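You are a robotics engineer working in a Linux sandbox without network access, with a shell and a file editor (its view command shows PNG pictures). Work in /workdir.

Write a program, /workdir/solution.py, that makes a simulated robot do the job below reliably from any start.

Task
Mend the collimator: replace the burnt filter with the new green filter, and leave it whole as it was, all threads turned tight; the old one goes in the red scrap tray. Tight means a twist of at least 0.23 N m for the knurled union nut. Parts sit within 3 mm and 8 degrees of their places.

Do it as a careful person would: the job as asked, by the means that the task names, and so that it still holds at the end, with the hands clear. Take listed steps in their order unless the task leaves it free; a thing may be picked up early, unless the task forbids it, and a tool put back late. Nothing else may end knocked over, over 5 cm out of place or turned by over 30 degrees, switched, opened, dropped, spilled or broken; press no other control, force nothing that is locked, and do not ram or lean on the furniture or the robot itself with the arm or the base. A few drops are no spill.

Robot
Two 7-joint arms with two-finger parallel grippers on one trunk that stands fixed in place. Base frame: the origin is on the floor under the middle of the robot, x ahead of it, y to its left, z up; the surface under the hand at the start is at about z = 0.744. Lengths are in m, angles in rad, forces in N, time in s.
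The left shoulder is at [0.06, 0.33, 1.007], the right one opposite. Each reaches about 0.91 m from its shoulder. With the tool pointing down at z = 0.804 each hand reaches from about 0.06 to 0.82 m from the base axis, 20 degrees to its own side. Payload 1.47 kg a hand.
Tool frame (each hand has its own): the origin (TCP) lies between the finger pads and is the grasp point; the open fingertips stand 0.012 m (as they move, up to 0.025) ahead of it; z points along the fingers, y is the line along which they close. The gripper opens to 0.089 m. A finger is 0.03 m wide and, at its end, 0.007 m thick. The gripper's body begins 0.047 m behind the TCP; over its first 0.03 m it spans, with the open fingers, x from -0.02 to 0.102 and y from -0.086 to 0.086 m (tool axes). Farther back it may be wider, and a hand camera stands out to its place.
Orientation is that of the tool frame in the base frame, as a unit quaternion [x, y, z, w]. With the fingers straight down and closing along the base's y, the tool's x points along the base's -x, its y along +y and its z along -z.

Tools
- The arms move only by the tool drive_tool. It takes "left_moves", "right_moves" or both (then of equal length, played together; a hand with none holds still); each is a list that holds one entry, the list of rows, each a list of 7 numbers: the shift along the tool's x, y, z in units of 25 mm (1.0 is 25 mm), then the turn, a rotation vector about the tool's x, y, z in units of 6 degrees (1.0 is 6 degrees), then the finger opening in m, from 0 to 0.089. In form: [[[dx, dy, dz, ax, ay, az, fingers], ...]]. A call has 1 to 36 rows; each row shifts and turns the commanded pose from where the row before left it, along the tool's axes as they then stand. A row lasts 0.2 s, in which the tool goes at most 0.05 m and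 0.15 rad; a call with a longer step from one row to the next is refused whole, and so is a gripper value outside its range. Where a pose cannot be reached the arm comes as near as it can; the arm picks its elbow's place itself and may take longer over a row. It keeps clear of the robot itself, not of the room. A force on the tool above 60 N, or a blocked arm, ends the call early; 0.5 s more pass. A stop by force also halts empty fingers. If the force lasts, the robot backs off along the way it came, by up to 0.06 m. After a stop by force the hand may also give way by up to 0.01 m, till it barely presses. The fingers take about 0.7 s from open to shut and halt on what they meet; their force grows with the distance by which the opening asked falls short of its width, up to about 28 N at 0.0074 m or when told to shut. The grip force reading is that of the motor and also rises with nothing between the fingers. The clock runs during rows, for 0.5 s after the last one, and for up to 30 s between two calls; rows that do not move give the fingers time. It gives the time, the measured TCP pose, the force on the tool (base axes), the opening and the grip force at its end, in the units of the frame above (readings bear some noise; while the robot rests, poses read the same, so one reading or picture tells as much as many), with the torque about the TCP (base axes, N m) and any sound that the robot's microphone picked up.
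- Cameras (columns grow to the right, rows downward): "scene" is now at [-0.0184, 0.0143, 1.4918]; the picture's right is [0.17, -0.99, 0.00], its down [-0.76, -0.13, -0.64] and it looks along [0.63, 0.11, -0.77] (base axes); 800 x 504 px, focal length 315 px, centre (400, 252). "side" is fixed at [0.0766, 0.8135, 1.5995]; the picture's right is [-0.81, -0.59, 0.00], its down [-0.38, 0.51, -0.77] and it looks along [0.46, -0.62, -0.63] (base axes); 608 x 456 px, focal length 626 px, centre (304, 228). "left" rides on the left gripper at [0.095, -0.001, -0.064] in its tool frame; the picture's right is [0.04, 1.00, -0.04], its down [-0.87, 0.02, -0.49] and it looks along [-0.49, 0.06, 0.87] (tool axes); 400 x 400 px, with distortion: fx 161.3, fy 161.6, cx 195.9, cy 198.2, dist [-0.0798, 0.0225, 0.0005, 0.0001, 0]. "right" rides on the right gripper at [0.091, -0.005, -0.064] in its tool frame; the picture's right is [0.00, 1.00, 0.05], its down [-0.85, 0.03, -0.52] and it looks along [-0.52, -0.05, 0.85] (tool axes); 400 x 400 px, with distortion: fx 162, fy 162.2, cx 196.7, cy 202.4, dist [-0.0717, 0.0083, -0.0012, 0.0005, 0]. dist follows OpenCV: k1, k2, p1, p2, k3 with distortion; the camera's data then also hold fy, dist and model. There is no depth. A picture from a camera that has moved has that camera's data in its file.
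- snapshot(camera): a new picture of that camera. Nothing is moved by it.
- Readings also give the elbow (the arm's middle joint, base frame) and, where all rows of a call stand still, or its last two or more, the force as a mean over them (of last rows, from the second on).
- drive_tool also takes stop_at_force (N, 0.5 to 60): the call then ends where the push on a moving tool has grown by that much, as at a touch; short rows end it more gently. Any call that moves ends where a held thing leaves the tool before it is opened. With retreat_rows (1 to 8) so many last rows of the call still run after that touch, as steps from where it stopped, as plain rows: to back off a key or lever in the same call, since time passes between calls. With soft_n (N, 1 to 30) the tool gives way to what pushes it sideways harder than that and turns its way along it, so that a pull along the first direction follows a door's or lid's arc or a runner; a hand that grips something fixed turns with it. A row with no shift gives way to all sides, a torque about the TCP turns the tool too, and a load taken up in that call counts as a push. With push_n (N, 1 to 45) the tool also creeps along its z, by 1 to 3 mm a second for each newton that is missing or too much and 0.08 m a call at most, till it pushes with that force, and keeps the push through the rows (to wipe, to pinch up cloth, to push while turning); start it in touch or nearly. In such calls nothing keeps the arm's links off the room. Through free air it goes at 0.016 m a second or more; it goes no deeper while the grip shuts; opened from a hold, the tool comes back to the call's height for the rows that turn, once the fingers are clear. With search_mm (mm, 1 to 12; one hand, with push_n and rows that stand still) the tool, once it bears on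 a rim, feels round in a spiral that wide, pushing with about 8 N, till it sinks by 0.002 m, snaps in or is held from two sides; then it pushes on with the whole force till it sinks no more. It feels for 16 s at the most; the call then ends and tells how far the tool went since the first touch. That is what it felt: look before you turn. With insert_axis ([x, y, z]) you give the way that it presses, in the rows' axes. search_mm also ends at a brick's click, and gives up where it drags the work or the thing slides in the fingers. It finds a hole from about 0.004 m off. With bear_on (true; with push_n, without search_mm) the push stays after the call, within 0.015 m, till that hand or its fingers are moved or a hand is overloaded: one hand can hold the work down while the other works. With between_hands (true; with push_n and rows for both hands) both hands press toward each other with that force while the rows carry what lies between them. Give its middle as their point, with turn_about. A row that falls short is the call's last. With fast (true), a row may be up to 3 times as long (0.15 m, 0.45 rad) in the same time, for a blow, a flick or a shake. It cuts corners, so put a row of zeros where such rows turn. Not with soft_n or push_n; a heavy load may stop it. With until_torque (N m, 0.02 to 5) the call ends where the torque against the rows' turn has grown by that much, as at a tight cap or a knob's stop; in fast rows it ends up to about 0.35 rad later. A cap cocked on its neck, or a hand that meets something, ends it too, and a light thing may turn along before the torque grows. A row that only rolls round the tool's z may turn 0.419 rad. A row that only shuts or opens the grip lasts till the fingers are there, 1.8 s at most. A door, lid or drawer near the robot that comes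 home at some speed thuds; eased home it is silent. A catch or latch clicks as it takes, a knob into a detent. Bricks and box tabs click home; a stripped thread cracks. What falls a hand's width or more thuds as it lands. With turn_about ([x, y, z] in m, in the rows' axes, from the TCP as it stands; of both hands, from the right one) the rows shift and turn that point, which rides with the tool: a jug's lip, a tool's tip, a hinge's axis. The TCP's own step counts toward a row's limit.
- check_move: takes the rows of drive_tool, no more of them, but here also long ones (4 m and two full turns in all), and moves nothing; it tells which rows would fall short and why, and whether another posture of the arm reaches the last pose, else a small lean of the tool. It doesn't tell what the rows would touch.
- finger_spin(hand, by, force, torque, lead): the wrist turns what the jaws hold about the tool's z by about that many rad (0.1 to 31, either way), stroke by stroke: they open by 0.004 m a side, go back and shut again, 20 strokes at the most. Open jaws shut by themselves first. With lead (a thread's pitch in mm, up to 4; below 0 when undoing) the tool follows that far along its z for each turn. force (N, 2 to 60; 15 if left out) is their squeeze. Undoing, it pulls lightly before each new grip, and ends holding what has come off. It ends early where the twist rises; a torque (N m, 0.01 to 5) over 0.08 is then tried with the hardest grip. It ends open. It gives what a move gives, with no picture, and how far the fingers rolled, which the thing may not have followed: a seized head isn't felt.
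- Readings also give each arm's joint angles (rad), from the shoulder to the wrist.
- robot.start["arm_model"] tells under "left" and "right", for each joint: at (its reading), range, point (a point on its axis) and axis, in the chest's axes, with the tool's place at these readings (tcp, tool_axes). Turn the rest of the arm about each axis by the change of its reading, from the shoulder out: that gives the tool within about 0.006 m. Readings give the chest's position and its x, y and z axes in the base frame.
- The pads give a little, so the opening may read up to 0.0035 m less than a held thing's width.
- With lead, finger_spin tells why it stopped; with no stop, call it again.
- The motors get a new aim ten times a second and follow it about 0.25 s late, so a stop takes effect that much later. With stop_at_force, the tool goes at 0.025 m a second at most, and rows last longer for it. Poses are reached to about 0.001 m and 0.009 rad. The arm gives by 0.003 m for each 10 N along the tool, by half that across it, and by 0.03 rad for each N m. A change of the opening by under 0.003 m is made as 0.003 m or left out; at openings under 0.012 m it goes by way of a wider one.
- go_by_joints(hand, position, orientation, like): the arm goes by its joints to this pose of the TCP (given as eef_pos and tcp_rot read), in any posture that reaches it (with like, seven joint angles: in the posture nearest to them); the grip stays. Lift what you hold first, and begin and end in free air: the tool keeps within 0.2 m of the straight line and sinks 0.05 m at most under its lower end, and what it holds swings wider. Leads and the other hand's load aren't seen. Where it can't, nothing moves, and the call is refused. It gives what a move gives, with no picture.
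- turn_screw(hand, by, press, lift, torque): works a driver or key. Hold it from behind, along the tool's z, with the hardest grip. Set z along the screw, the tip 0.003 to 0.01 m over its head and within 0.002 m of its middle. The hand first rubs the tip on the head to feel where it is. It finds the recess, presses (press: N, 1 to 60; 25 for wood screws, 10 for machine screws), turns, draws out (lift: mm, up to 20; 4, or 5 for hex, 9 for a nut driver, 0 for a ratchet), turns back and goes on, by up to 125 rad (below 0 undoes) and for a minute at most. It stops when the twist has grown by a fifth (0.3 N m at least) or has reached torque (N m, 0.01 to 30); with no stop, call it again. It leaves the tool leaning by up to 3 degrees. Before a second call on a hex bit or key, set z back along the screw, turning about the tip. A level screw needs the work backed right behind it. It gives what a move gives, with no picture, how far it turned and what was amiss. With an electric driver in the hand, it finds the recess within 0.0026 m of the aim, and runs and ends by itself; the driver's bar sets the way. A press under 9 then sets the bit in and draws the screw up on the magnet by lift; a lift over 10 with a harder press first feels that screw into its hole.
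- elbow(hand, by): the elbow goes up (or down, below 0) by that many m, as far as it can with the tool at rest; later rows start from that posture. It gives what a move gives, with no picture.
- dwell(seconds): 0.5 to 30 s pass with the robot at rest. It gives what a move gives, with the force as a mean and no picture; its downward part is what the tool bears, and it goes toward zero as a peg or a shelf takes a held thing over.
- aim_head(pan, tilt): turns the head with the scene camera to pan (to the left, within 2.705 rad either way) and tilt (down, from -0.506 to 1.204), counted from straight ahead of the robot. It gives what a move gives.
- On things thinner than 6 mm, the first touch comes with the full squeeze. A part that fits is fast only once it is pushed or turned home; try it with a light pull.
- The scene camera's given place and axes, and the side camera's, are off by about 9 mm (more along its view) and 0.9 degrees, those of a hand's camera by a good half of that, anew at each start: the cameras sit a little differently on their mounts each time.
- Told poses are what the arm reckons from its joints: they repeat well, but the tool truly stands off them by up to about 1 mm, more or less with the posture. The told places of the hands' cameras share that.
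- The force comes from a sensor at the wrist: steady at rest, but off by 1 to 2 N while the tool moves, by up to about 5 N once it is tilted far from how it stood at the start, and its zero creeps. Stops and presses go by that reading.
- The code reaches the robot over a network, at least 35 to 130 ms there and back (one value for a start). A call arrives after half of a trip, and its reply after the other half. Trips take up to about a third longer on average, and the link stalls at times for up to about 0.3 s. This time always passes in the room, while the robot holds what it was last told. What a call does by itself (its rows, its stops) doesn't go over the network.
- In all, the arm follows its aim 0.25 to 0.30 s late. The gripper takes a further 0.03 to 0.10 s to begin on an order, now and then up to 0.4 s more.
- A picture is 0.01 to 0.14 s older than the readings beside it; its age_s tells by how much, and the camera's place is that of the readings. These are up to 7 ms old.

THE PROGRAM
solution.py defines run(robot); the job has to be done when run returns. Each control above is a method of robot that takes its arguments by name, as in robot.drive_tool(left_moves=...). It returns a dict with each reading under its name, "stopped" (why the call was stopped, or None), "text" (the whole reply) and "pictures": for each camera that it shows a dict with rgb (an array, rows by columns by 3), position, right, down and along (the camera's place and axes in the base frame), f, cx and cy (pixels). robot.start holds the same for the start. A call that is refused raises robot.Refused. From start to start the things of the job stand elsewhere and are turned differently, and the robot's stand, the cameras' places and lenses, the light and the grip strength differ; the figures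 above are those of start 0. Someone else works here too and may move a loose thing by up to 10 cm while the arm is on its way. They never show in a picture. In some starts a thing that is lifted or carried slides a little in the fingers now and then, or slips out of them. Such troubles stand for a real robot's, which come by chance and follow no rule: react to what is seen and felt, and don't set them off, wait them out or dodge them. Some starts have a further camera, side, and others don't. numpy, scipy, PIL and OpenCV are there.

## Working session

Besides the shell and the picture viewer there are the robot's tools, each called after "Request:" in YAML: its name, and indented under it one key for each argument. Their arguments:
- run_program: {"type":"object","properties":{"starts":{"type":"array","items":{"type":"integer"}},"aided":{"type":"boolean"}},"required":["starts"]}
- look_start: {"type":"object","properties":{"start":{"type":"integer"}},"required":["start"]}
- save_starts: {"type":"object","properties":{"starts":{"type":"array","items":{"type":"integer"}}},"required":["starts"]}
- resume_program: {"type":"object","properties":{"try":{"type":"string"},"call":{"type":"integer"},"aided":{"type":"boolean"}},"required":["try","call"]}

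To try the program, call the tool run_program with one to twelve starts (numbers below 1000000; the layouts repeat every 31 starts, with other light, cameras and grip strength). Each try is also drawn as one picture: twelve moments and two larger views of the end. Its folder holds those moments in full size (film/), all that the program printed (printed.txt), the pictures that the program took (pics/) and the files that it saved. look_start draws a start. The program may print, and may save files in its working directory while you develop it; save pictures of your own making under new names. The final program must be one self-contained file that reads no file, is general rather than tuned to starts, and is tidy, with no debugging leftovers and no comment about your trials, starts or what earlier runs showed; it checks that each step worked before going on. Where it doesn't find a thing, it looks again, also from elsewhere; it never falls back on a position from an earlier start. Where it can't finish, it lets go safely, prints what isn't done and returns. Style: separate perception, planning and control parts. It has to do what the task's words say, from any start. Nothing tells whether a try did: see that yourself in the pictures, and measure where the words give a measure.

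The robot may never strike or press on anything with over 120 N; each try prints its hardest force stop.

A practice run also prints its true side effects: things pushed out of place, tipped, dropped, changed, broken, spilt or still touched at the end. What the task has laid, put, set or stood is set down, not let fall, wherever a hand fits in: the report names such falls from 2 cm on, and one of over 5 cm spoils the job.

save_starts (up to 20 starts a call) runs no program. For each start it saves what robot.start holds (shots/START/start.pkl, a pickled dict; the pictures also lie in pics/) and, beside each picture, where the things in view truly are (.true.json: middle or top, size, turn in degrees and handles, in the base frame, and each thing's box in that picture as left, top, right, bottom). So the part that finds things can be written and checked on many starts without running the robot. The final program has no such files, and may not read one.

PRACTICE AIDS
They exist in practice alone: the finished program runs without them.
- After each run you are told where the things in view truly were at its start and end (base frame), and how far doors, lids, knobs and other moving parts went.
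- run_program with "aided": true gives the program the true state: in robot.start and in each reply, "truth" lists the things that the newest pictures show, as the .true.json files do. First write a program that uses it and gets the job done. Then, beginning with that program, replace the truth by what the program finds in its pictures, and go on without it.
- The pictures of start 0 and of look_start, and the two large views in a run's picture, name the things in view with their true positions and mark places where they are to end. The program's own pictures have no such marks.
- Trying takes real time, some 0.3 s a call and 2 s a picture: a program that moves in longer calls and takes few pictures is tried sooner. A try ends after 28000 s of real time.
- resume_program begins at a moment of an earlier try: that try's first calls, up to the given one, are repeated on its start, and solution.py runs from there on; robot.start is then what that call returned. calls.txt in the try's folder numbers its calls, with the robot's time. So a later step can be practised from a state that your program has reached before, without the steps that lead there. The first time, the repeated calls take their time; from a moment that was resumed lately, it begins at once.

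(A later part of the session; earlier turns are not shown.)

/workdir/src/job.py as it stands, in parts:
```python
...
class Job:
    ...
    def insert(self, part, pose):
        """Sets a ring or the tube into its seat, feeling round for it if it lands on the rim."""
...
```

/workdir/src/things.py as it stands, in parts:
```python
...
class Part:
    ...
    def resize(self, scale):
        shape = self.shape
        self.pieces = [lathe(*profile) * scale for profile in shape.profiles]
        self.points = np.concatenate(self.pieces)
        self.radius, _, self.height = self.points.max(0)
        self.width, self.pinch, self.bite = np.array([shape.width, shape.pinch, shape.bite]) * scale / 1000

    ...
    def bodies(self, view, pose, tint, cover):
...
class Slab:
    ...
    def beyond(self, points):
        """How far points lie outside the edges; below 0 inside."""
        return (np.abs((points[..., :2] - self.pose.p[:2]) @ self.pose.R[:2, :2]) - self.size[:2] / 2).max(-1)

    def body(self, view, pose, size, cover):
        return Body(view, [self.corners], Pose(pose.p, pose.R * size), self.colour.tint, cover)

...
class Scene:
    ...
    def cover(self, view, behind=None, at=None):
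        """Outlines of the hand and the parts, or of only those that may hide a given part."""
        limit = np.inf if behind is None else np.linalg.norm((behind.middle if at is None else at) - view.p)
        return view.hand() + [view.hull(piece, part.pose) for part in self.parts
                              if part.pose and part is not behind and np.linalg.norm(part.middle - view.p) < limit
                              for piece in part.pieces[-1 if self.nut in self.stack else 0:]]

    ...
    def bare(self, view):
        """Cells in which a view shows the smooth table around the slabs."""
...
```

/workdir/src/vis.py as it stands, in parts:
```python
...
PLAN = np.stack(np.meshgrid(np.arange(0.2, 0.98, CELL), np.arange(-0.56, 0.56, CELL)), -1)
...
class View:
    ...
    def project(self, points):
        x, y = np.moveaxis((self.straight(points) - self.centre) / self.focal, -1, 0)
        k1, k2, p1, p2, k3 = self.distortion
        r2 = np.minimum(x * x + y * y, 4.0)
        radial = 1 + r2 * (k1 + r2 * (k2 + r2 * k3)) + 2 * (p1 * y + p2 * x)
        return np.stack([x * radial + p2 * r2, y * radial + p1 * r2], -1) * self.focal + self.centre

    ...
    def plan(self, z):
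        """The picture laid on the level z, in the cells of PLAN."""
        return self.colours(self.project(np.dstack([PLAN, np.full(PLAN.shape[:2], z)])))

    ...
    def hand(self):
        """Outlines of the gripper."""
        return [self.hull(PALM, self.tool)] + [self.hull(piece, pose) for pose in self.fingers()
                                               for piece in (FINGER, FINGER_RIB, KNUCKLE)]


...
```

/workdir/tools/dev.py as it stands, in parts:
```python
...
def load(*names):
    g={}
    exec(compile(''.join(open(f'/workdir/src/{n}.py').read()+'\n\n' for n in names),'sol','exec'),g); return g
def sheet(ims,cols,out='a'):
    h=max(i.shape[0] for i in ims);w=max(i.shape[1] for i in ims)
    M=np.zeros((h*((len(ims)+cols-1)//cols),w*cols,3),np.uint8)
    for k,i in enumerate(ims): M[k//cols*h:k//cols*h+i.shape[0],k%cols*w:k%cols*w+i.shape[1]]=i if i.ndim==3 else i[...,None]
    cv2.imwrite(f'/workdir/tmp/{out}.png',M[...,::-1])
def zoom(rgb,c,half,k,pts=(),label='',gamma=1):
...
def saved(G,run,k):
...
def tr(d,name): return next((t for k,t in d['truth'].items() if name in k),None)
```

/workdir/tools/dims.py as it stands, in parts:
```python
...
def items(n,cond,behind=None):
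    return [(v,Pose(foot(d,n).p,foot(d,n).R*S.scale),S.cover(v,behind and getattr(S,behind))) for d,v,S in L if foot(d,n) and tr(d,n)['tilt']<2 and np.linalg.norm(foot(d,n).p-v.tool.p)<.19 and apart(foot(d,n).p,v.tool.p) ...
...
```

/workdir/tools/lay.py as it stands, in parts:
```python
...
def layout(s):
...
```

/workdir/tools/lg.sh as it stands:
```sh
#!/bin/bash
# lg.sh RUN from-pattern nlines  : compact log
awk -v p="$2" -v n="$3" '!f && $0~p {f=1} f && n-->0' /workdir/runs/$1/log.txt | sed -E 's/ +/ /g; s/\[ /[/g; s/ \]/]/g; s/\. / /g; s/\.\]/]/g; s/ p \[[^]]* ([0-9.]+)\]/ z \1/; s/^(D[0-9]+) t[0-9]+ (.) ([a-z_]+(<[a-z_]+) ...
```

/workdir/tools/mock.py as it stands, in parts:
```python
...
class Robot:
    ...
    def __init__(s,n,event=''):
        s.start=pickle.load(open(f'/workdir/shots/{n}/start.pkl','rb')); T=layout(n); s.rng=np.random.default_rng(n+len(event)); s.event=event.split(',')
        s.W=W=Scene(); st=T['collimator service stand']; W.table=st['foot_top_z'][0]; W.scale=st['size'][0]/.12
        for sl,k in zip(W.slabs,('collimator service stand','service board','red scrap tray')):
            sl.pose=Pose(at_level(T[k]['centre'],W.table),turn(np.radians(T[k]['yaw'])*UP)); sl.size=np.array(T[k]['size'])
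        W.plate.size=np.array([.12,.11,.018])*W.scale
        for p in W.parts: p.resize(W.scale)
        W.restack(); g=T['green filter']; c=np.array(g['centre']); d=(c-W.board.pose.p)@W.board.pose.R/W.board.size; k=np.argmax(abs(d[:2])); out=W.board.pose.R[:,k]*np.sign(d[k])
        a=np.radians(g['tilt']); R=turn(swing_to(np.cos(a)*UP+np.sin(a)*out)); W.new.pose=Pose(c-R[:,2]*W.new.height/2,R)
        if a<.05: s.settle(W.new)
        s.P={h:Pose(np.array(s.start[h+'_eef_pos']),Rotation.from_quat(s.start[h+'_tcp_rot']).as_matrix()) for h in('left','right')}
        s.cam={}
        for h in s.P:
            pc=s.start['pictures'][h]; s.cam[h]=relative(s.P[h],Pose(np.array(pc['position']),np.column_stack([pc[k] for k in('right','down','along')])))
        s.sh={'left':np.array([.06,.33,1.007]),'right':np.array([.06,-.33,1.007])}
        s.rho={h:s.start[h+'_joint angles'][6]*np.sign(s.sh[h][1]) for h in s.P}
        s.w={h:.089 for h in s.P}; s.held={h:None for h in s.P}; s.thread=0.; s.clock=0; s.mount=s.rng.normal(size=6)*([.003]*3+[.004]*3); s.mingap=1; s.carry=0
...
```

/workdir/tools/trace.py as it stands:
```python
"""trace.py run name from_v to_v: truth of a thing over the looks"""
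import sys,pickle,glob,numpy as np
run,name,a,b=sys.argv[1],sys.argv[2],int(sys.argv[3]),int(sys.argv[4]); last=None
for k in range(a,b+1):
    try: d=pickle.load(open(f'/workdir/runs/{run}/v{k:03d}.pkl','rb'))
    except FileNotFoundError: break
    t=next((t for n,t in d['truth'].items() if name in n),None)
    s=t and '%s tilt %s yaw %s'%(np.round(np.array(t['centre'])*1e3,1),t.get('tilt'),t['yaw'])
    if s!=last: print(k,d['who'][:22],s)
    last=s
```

```bash
cd /workdir; tools/lg.sh 012_start0 '> move collimator tube / service stand' 16 170 | grep -v 'S track'; python3 tools/trace.py 012_start0 'tube' 14 60; echo; python3 tools/trace.py 012_start3 'tube' 14 60; echo;  python3 tools/trace.py 012_start5 'tube' 14 70; tools/lg.sh 012_start5 '> move collimator tube / service stand' 22 170 | grep -v '^V'; grep -c 'S track.*False' runs/012_*/log.txt
```

```text
> move collimator tube / stand
D165 r go<travel n7 z 854.9 e [0.1 -0.4 -0.6] er [0 2 3] roll -0.34 F [-0.4 0.1 0] Tz 0.00 w 30.4 
V43 call166 sight<reach_round
 S follow collimator tube True share 0.97 moved [-0.4 1.3 0] err [-0.1 0.3 1.5] lean 0/0
D167 r go<reach_round n2 z 847.5 e [0.2 -0.3 0] er [2 2 -5] roll -0.34 F [-0.5 0.2 0.2] Tz 0.00 w 30.4 
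D168 r feel<reach_round n10 z 817 e [0.4 0.6 17.8] er [4 2 -5] roll -0.32 F [-0.2 0.1 1.7] Tz 0.00 w 30.8 stopped in row 9 (right hand): the force on the tool changed by 
> back_off collimator tube
D169 r feel<back_off n10 z 866.1 e [-0.3 -1.2 0.5] er [2 2 -3] roll -0.35 F [-0.3 0 -0.2] Tz -0.01 w 30.4 
> search collimator tube
D170 r go<rest n24 z 1099.9 e [0.1 -0.8 -0.1] er [2 -4 2] roll 0.42 F [-0.2 -0.2 0.2] Tz 0.00 w 30.4 
D171 l go<travel n16 z 903.8 e [-1.7 0 -1.8] er [0 4 3] roll 0.11 tilt 0.45 F [-0.2 -0.3 -0.3] Tz 0.02 w 88.8 
V44 call172 overlook<search<back_off
D173 l go<travel n5 z 863.2 e [-0.3 -0.4 -0.3] er [2 -2 -2] roll 0.12 tilt 0.60 F [0 -0.4 -0.7] Tz 0.03 w 70.0 
14 look_round<search<surv [588.  57. 836.] tilt 0 yaw -86.0
16 bring_over [588.  58. 836.] tilt 0 yaw -86.0
20 bring_over [535. 161. 822.] tilt 0 yaw -113.0
21 set_down [535. 161. 783.] tilt 0 yaw -113.0

14 look_round<search<surv [674.   9. 834.] tilt 0 yaw -76.0
16 bring_over [673.  10. 834.] tilt 0 yaw -76.0
19 lift [674.  11. 834.] tilt 0 yaw -76.0
20 bring_over [587. 212. 810.] tilt 0 yaw -82.0
21 set_down [587. 212. 780.] tilt 0 yaw -82.0
52 bring_over [674.   9. 871.] tilt 0 yaw -79.0
53 bring_over [673.  11. 872.] tilt 2 yaw -79.0
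54 insert [672.  10. 834.] tilt 0 yaw -77.0

14 look_round<search<surv [701. -71. 828.] tilt 0 yaw -103.0
16 bring_over [700. -71. 828.] tilt 0 yaw -103.0
19 lift [700. -70. 828.] tilt 0 yaw -103.0
20 bring_over [621.  65. 818.] tilt 0 yaw -72.0
21 set_down [620.  64. 778.] tilt 0 yaw -72.0
55 lift [620.  64. 778.] tilt 1 yaw -72.0
56 bring_over [700. -71. 869.] tilt 1 yaw -27.0
57 bring_over [753.  61. 819.] tilt 0 yaw -17.0
58 set_down [754.  61. 778.] tilt 0 yaw -17.0
60 lift [753.  61. 778.] tilt 0 yaw -16.0
61 bring_over [699. -71. 864.] tilt 0 yaw -30.0
62 bring_over [698. -71. 864.] tilt 0 yaw -30.0
63 bring_over [698. -71. 864.] tilt 0 yaw -31.0
64 bring_over [700. -71. 864.] tilt 1 yaw -30.0
65 bring_over [699. -73. 865.] tilt 1 yaw -31.0
66 bring_over [699. -72. 864.] tilt 1 yaw -31.0
68 bring_over [753.  59. 815.] tilt 1 yaw -20.0
69 set_down [752.  59. 778.] tilt 0 yaw -20.0
> move collimator tube / stand
D203 l go<travel n8 z 847.1 e [0.1 1 -0.1] er [-5 2 0] roll -1.08 tilt 0.34 F [0 -0.4 -0.9] Tz 0.01 w 29.6 
 S follow collimator tube True share 0.92 moved [0 1.9 0] err [-0.7 1.7 0.3] lean 0/0
D205 l go<reach_round n2 z 838.9 e [-0.7 0.3 -0.3] er [-5 3 1] roll -1.08 tilt 0.34 F [-0.1 -0.5 -0.7] Tz 0.01 w 29.6 
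D206 l feel<reach_round n10 z 792.6 e [0.6 0.4 -0.3] er [5 2 0] roll -1.08 tilt 0.33 F [-0.3 -0.6 -0.6] Tz 0.03 w 29.6 
D207 l reach_round n1 z 792.3 e [0 0.3 -0.6] er [5 2 0] roll -1.08 tilt 0.33 F [-0.2 -0.5 -0.7] Tz 0.02 w 29.6 
D208 l jaws<grip n1 z 792.5 e [0.1 0.3 -0.2] er [4 1 0] roll -1.08 tilt 0.33 F [0 -0.3 -0.3] Tz 0.02 w 12.5 
 S follow collimator tube True share 0.91 moved [-0.5 -0.4 0] err [-1.2 1.4 0.3] lean 0/1
D210 l feel<lift n5 z 812.8 e [0.1 -0.2 0.2] er [1 -1 0] roll -1.08 tilt 0.34 F [-0.2 -0.4 -1.5] Tz 0.02 w 12.5 
D211 l go<travel n13 z 882.6 e [0.1 0.3 0.3] er [0 -2 -2] roll 0.04 tilt 0.34 F [-1 -0.1 -0.9] Tz 0.03 w 12.5 
 S track stand True share 0.99 moved [-0.9 0.5 0] err [-1.1 1.2 -0.6] yaw -102.0
 S follow collimator tube False share 0.74 moved [0 0 0] err [-0.1 0.9 -0.6] lean 0/1
D213 l go<travel n10 z 832.9 e [-0.3 0.2 0.4] er [-2 -5 0] roll 0.03 tilt 0.34 F [-0.9 -0.5 -0.8] Tz 0.04 w 12.5 
 S track board True share 0.97 moved [0.9 -0.3 0] err [-0.4 0.5 -0.6] yaw -91.0
 S follow collimator tube True share 0.77 moved [0 -0.2 0] err [-0.7 0.6 -0.3] lean 0/0
D215 l feel<set_down n8 z 802.1 e [0 0.2 -0.4] er [-2 -5 0] roll 0.03 tilt 0.34 F [-0.9 -0.3 -0.6] Tz 0.04 w 12.5 
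> touch_down 
D216 l feel<touch_down n15 z 792.5 e [0.2 0.1 5] er [-2 -5 0] roll 0.03 tilt 0.34 F [-1 -0.2 0.6] Tz 0.03 w 12.5 stopped in row 14 (left hand): the force on the tool chan
runs/012_start0/log.txt:0
runs/012_start10/log.txt:0
runs/012_start11/log.txt:0
runs/012_start12/log.txt:1
runs/012_start2/log.txt:11
runs/012_start3/log.txt:6
runs/012_start4/log.txt:0
runs/012_start5/log.txt:3
runs/012_start6/log.txt:0
runs/012_start7/log.txt:0
runs/012_start8/log.txt:0
runs/012_start9/log.txt:16
```

```bash
cd /workdir && python3 tools/trace.py 012_start0 'union nut' 14 60; tools/lg.sh 012_start5 'V60 ' 70 170 | grep -E 'S (follow|track)|< touch'; echo; tools/lg.sh 012_start3 'V52 ' 22 170 | grep -E 'S (follow|track)|< touch';  echo; grep -B1 'S track.*False' runs/012_start9/log.txt runs/012_start5/log.txt runs/012_start12/log.txt -h | grep -v '^--' | sed -E 's/ +/ /g; s/moved.*//' | paste - - | head -14
```

```text
14 look_round<search<surv [588.  57. 799.] tilt 0 yaw -86.0
16 bring_over [612. 225. 815.] tilt 2 yaw -177.0
17 set_down [612. 225. 775.] tilt 0 yaw -177.0
35 sight<reach_round [533. 205. 775.] tilt 0 yaw -177.0
44 overlook<search<back_o [534. 208. 775.] tilt 0 yaw -177.0
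54 overlook<search<back_o [534. 208. 775.] tilt 0 yaw -176.0
 S follow collimator tube True share 0.90 moved [0.5 -0.2 0] err [0.2 1.2 0.3] lean 0/0
 S track stand True share 0.99 moved [0.1 -0.1 0] err [-1 1.1 -0.6] yaw -102.0
 S follow collimator tube True share 0.64 moved [0.8 0.3 0] err [1 1 3.4] lean 0/0
< touch_down 3.23
 S track stand True share 0.99 moved [0.2 0.5 0] err [-1.8 1.5 -0.6] yaw -102.0
 S follow collimator tube True share 0.66 moved [0.1 0.1 0] err [1 1.2 3.4] lean 0/0
< touch_down 3.03
 S track stand True share 0.99 moved [0.6 -0.4 0] err [-1.2 1.2 -0.6] yaw -103.0
 S follow collimator tube True share 0.62 moved [-0.6 0 0] err [0.4 1.8 2.9] lean 0/0
< touch_down 3.03
 S track stand True share 0.98 moved [0.1 0.3 0] err [-1.2 1.4 -0.6] yaw -103.0
 S follow collimator tube True share 0.63 moved [0.5 0.2 0] err [0.3 1.5 2.6] lean 0/1
< touch_down 3.03
 S track stand True share 0.99 moved [1 -0.7 0] err [-0.1 0.7 -0.6] yaw -103.0
 S follow collimator tube True share 0.66 moved [-0.4 0.1 0] err [0 2 2.7] lean 0/1
< touch_down 3.23
 S track stand True share 0.98 moved [-0.6 0.2 0] err [-1.7 0.9 -0.6] yaw -103.0
 S follow collimator tube True share 0.62 moved [0.1 -0.1 0] err [1 1.9 3.5] lean 0/1

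 S track stand True share 0.99 moved [-0.1 0.5 0] err [0.3 0.1 -0.8] yaw -76.0
 S follow collimator tube True share 0.74 moved [1.5 -0.9 0] err [0.2 -0.6 2.7] lean 0/0
< touch_down 2.20
 S track stand True share 0.98 moved [-0.6 0.9 0] err [-0.3 1 -0.8] yaw -76.0
 S follow collimator tube True share 0.64 moved [-0.6 0.2 0] err [0 -0.3 1.9] lean 0/2
< touch_down 2.20

V29 call114 bring_over	 S track scrap tray False share 0.82 
V31 call118 bring_over	 S track scrap tray False share 0.82 
V33 call122 bring_over	 S track scrap tray False share 0.82 
V35 call126 bring_over	 S track scrap tray False share 0.82 
V41 call144 bring_over	 S track scrap tray False share 0.82 
V43 call148 bring_over	 S track scrap tray False share 0.82 
V45 call152 bring_over	 S track scrap tray False share 0.83 
V47 call156 bring_over	 S track scrap tray False share 0.82 
V53 call174 bring_over	 S track scrap tray False share 0.82 
V55 call178 bring_over	 S track scrap tray False share 0.82 
V57 call182 bring_over	 S track scrap tray False share 0.81 
V59 call186 bring_over	 S track scrap tray False share 0.82 
V65 call205 bring_over	 S track scrap tray False share 0.82 
V67 call209 bring_over	 S track scrap tray False share 0.82 
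```

```bash
cd /workdir && cat > tools/show.py <<'P'
"""show.py run:v[:thing[:half]] ... -> tmp/a.png ; outlines of the program's estimate"""
import sys; sys.path.insert(0,'/workdir/tools')
from dev import *
G=load('geo','vis','things'); ims=[]
for a in sys.argv[1:]:
    f=a.split(':'); d,v,S=saved(G,f[0] if '_' in f[0] else None,int(f[1])); pts=[]; c=(200,200); h=200
    if len(f)>2:
        t=[t for t in S.parts+S.slabs if f[2] in t.name][0]; T=tr(d,t.name); h=int(f[3]) if len(f)>3 else 50
        c=v.project(np.array(T['centre'])) if h<200 else c
        if t.pose and len(f)<5:
            B=t.bodies(v,t.pose,None,v.hand()) if t in S.parts else [t.body(v,t.pose,t.size,S.cover(v))]
            pts=[(G['outline'](b)[1][::3],(255,0,255)) for b in B]
    ims.append(zoom(d['u8'],c,h,150/h,pts,a[4:],gamma=.8))
sheet(ims,min(4,len(ims)))
P
python3 tools/show.py 012_start5:56:tube:70 012_start5:62:tube:70 012_start9:60:stand:200 012_start9:59:stand:200 012_start2:54:nut:40:n 012_start2:55:nut:50:n 012_start3:56:nut:40:n 012_start9:92:nut:40:n
```

```text
(no output)
```

View /workdir/tmp/a.png

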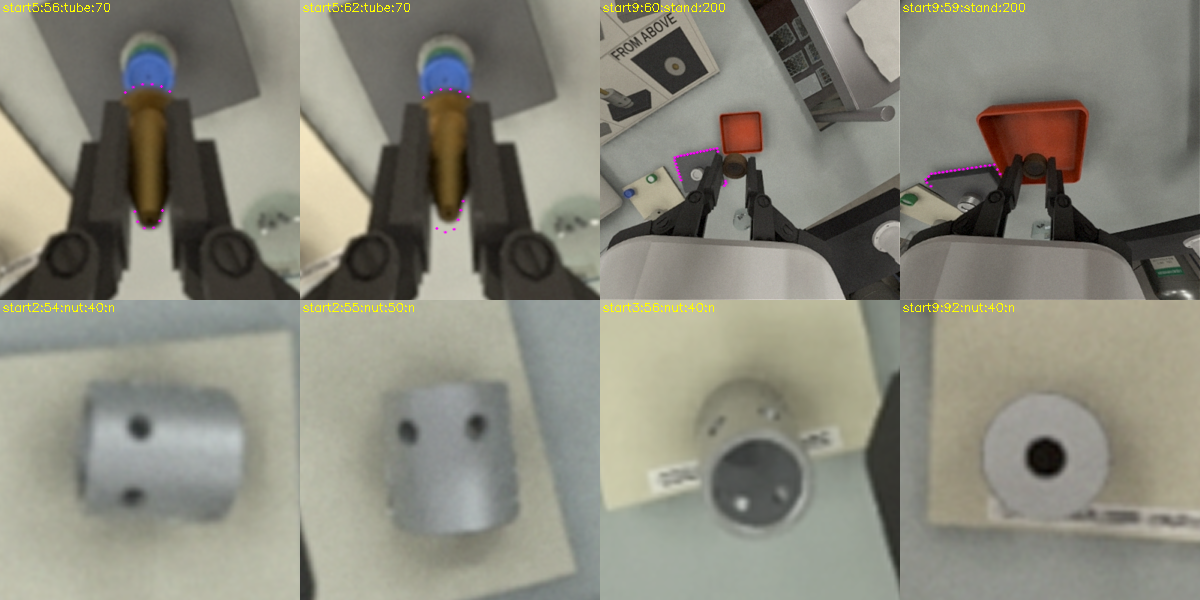

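```bash
cd /workdir && tools/lg.sh 012_start9 'V28 ' 16 170; python3 tools/show.py 012_start9:29:tray:200 012_start9:30:tray:200 012_start5:56:tube:70:n 012_start5:62:tube:70:n; cp tmp/a.png tmp/b.png
```

```text
V28 call111 lift
 S follow burnt filter False share 0.42 moved [0 0 0] err [-0.3 0.1 -0.1] lean 0/0
D112 l feel<lift n5 z 821.6 e [-0.2 0.1 0.5] er [2 0 -2] roll -0.03 F [0.1 -0.2 -0.6] Tz -0.01 w 26.3 
D113 l go<travel n10 z 807.9 e [1 0.1 -0.1] er [-6 2 2] roll 0.01 F [0.1 -0.1 -0.5] Tz 0.02 w 26.3 
V29 call114 bring_over
 S track scrap tray False share 0.82 moved [0 0 0] err [-0.3 -1 -1.1] yaw -113.0
D115 l go<travel n14 z 983.9 e [0.3 0.6 0] er [-2 -1 -1] roll 0.01 tilt 0.45 F [0.1 -0.2 -0.7] Tz 0.01 w 26.3 
V30 call116 overlook<keep_sight<bring_over
 S track scrap tray True share 0.78 moved [1.8 1.4 0] err [1.6 0.3 -1.1] yaw -113.0
D117 l go<travel n14 z 808.4 e [-0.1 0.3 0.4] er [-2 1 3] roll -0.00 F [0.1 -0.2 -0.5] Tz 0.01 w 26.3 
V31 call118 bring_over
 S track scrap tray False share 0.82 moved [0 0 0] err [1.6 0.3 -1.1] yaw -113.0
D119 l go<travel n14 z 984.9 e [0.5 0.5 1] er [-3 0 2] roll 0.00 tilt 0.45 F [-0.2 -0.1 -0.4] Tz 0.02 w 26.3 
V32 call120 overlook<keep_sight<bring_over
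 S track scrap tray True share 0.78 moved [0 0.1 0] err [1.6 0.4 -1.1] yaw -113.0
D121 l go<travel n14 z 808.8 e [-0.1 0.2 0.8] er [2 -1 3] roll 0.01 F [0.1 -0.2 -0.7] Tz 0.00 w 26.3 
```

```bash
cd /workdir && python3 tools/trace.py 012_start4 'dish' 1 200; grep -E '^D' runs/012_start4/log.txt | sed -E 's/ +/ /g; s/\[ /[/g; s/ er \[[^]]*\]//; s/<[a-z_<]+//' | awk '{n=substr($1,2)+0} n>=70 && n<=112' | cut -c1-120; python3 - <<'P'
import sys; sys.path.insert(0,'/workdir/tools')
from dev import *
G=load('geo','vis','things')
for s in (0,2,3,4,5,6,7,8,9,10,11,12):
    d,v,S=saved(G,f'012_start{s}',14); T=None
    for k in range(1,8): T=T or tr(saved(G,f'012_start{s}',k)[0],'scrap tray')
    print(s,S.tray.size*1e3,np.array(T['size'])*1e3)
P
```

```text
1 survey_view<survey [401. -44. 757.] tilt 0 yaw -155.0
37 bring_over [494.  92. 797.] tilt 79 yaw -101.0
38 set_down [484.  98. 778.] tilt 93 yaw 162.0
D70 t160 r jaws n1 p [580.1 -46.3 865.7] e [0.1 0.2 0.1] roll 2.40 tilt -0.00 F [0.2 -0.1 -0.1] Tz 0.00 w 57.2 
D71 t164 r feel n12 p [579.7 -46.4 921.9] e [-0.3 0.1 -0.3] roll 2.42 tilt -0.00 F [0.1 0. -0.5] Tz -0.01 w 57.2 
D72 t167 r go n14 p [553.6 -60.5 902.1] e [-0.2 0.2 -0.1] roll -0.07 tilt 0.45 F [-0.2 0. -0.2] Tz 0.02 w 88.8 
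D74 t171 r go n13 p [561.8 2.5 862.8] e [0.8 -0.1 0.8] roll -2.16 tilt 0.60 F [-0.2 0.2 -0.1] Tz 0.01 w 70.0 
D76 t173 r go n7 p [563.2 -3.2 869.7] e [0.1 0.1 0.2] roll -2.03 tilt 0.30 F [0. 0.1 -0.1] Tz 0.00 w 70.0 
D78 t175 r go n8 p [556.9 0.5 862.5] e [-0.2 -0. 0.5] roll -2.02 tilt 0.60 F [-0.1 0.1 -0.1] Tz 0.01 w 70.0 
D80 t179 r go n11 p [642.6 -105.1 861.3] e [-0.6 0.2 -0.7] roll -1.40 tilt 0.60 F [-0.1 0. 0.1] Tz 0.03 w 70.0 
D82 t183 r go n15 p [657.6 -108.2 871.9] e [-0. 0.7 -0.3] roll 1.60 tilt 0.00 F [-0.3 0.1 0.2] Tz -0.01 w 70.0 
D84 t185 r go n6 p [657.9 -108.4 872.2] e [0.3 0.5 0. ] roll 0.49 tilt 0.00 F [0. 0. 0.] Tz 0.00 w 70.0 
D86 t189 r go n10 p [489.6 -145.1 861.3] e [-0.9 -0.5 -0.7] roll 0.14 tilt 0.60 F [0. -0.1 0.2] Tz 0.04 w 70.0 
D88 t192 r go n12 p [503.4 -138. 871.3] e [-0.8 0.8 -0.9] roll 1.71 tilt -0.01 F [-0.1 0. 0. ] Tz 0.00 w 70.0 
D90 t196 r go n14 p [503.2 -137.5 871.7] e [-1. 1.3 -0.5] roll -1.83 tilt 0.01 F [-0.2 -0.1 -0.4] Tz 0.00 w 70.0 
D92 t201 r go n15 p [553.3 -59.4 1021.8] e [-0.5 1.3 -0.4] roll -0.01 tilt 0.45 F [-0.4 0. -0.1] Tz 0.02 w 88.8 
D94 t204 r go n12 p [559.5 -103.5 861.8] e [-0.8 -0.8 -0.2] roll 1.79 tilt 0.60 F [-0.3 0. 0. ] Tz 0.01 w 70.0 
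D96 t207 r go n8 p [563.5 -88.3 871.7] e [-0.1 -0.1 -0.5] roll 0.91 tilt 0.00 F [-0.3 0. -0.3] Tz 0.01 w 70.0 
D98 t209 r go n7 p [561.6 -96. 869.5] e [-0.1 0.6 -0. ] roll 1.25 tilt 0.30 F [0.1 -0.1 -0.2] Tz 0.03 w 70.0 
D100 t213 r go n11 p [452. -33.5 869.8] e [-0.4 -0.2 0.3] roll -0.95 tilt 0.30 F [-0.4 0. 0.1] Tz 0.02 w 70.0 
D102 t217 r go n15 p [461.1 -33.1 871.3] e [0.1 -0.1 -0.9] roll 1.78 tilt -0.00 F [0. -0.1 -0.1] Tz 0.00 w 70.0 
D104 t219 r go n6 p [460.9 -32.9 871.7] e [-0.1 0.1 -0.5] roll 0.59 tilt -0.00 F [0. 0.1 -0.2] Tz 0.00 w 70.0 
D106 t222 r go n8 p [397.5 -49.8 869.4] e [0.1 -0.3 -0.1] roll 0.02 tilt 0.30 F [-0.1 0.1 0.2] Tz 0.02 w 70.0 
D108 t225 r go n12 p [404.3 -43.7 872. ] e [0.3 0.3 -0.2] roll 1.80 tilt -0.00 F [0. -0.1 -0.1] Tz 0.00 w 70.0 
D110 t229 r go n14 p [403.9 -43.5 871.9] e [-0.1 0.5 -0.3] roll -1.80 tilt 0.00 F [-0.1 0. -0.1] Tz 0.01 w 70.0 
D112 t235 r go n16 p [378.7 -60.1 832.3] e [0.3 -0.2 -0.5] roll 0.10 tilt 1.05 F [-0.3 -0.1 0. ] Tz 0.05 w 62.8 
0 [111.88 110.64  28.  ] [111. 111.  30.]
2 [103.29 102.12  28.  ] [105. 105.  26.]
3 [109.12 110.13  28.  ] [110. 110.  30.]
4 [104.75 105.05  28.  ] [104. 104.  28.]
5 [112.72 112.5   28.  ] [116. 116.  28.]
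6 [100.32 100.31  28.  ] [102. 102.  29.]
7 [105.41 105.68  28.  ] [104. 104.  27.]
8 [112.67 115.95  28.  ] [116. 116.  26.]
9 [110.76 110.04  28.  ] [111. 111.  30.]
10 [106.3  106.18  28.  ] [108. 108.  29.]
11 [102.39 104.03  28.  ] [106. 106.  26.]
12 [114.61 113.44  28.  ] [113. 113.  30.]
```

View /workdir/tmp/b.png

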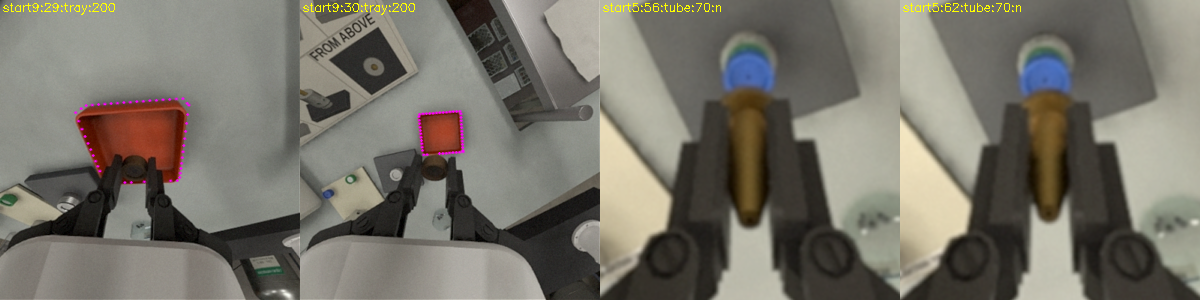

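```bash
cd /workdir && cat > tools/t_map.py <<'P'
import sys; sys.path.insert(0,'/workdir/tools')
from dev import *
from lay import layout
G=load('geo','vis','things'); PLAN=G['PLAN']; ims=[]
for s in map(int,sys.argv[2:]):
    run=f'{sys.argv[1]}_start{s}'; S=saved(G,run,14)[2]; D=[saved(G,run,k) for k in range(1,12)]
    mounts={d['side']:d['mount'] for d,_,_ in D}
    V=[G['View'](v.picture,v.tool,v.opening,mounts[d['side']]) for d,v,_ in D if 'search' not in d['who']]
    free=np.any([S.bare(v) for v in V],0)|(np.min([sl.beyond(PLAN)-sl.size[2]/2 for sl in S.slabs],0)<.004)
    free=cv2.morphologyEx(np.uint8(free),cv2.MORPH_CLOSE,np.ones((7,7)))>0
    im=np.nan_to_num(np.nanmedian([v.plan(S.table) for v in V[:4]],0)); im[~free]=im[~free]*.6+[70,0,60]; im=im.clip(0,255).astype(np.uint8)
    im=np.ascontiguousarray(im.transpose(1,0,2)[::-1,::-1])
    for n,t in layout(s%31).items():
        if 'size' in t and not any(k in n for k in('collimator s','tube','filter','nut','board','tray','disc')):
            c=t['centre']; px=(int((.56-c[1])/.002),int((.98-c[0])/.002)); cv2.circle(im,px,int(min(t['size'][:2])/.004),(255,255,0)); cv2.putText(im,n[-8:],px,0,.5,(0,255,255))
    ims.append(cv2.resize(im,None,fx=.7,fy=.7,interpolation=cv2.INTER_AREA))
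sheet(ims,3)
P
python3 tools/t_map.py 012 0 2 6 7 9 11 2>&1 | grep -v -i 'warn\|nanmed'
```

```text
(no output)
```

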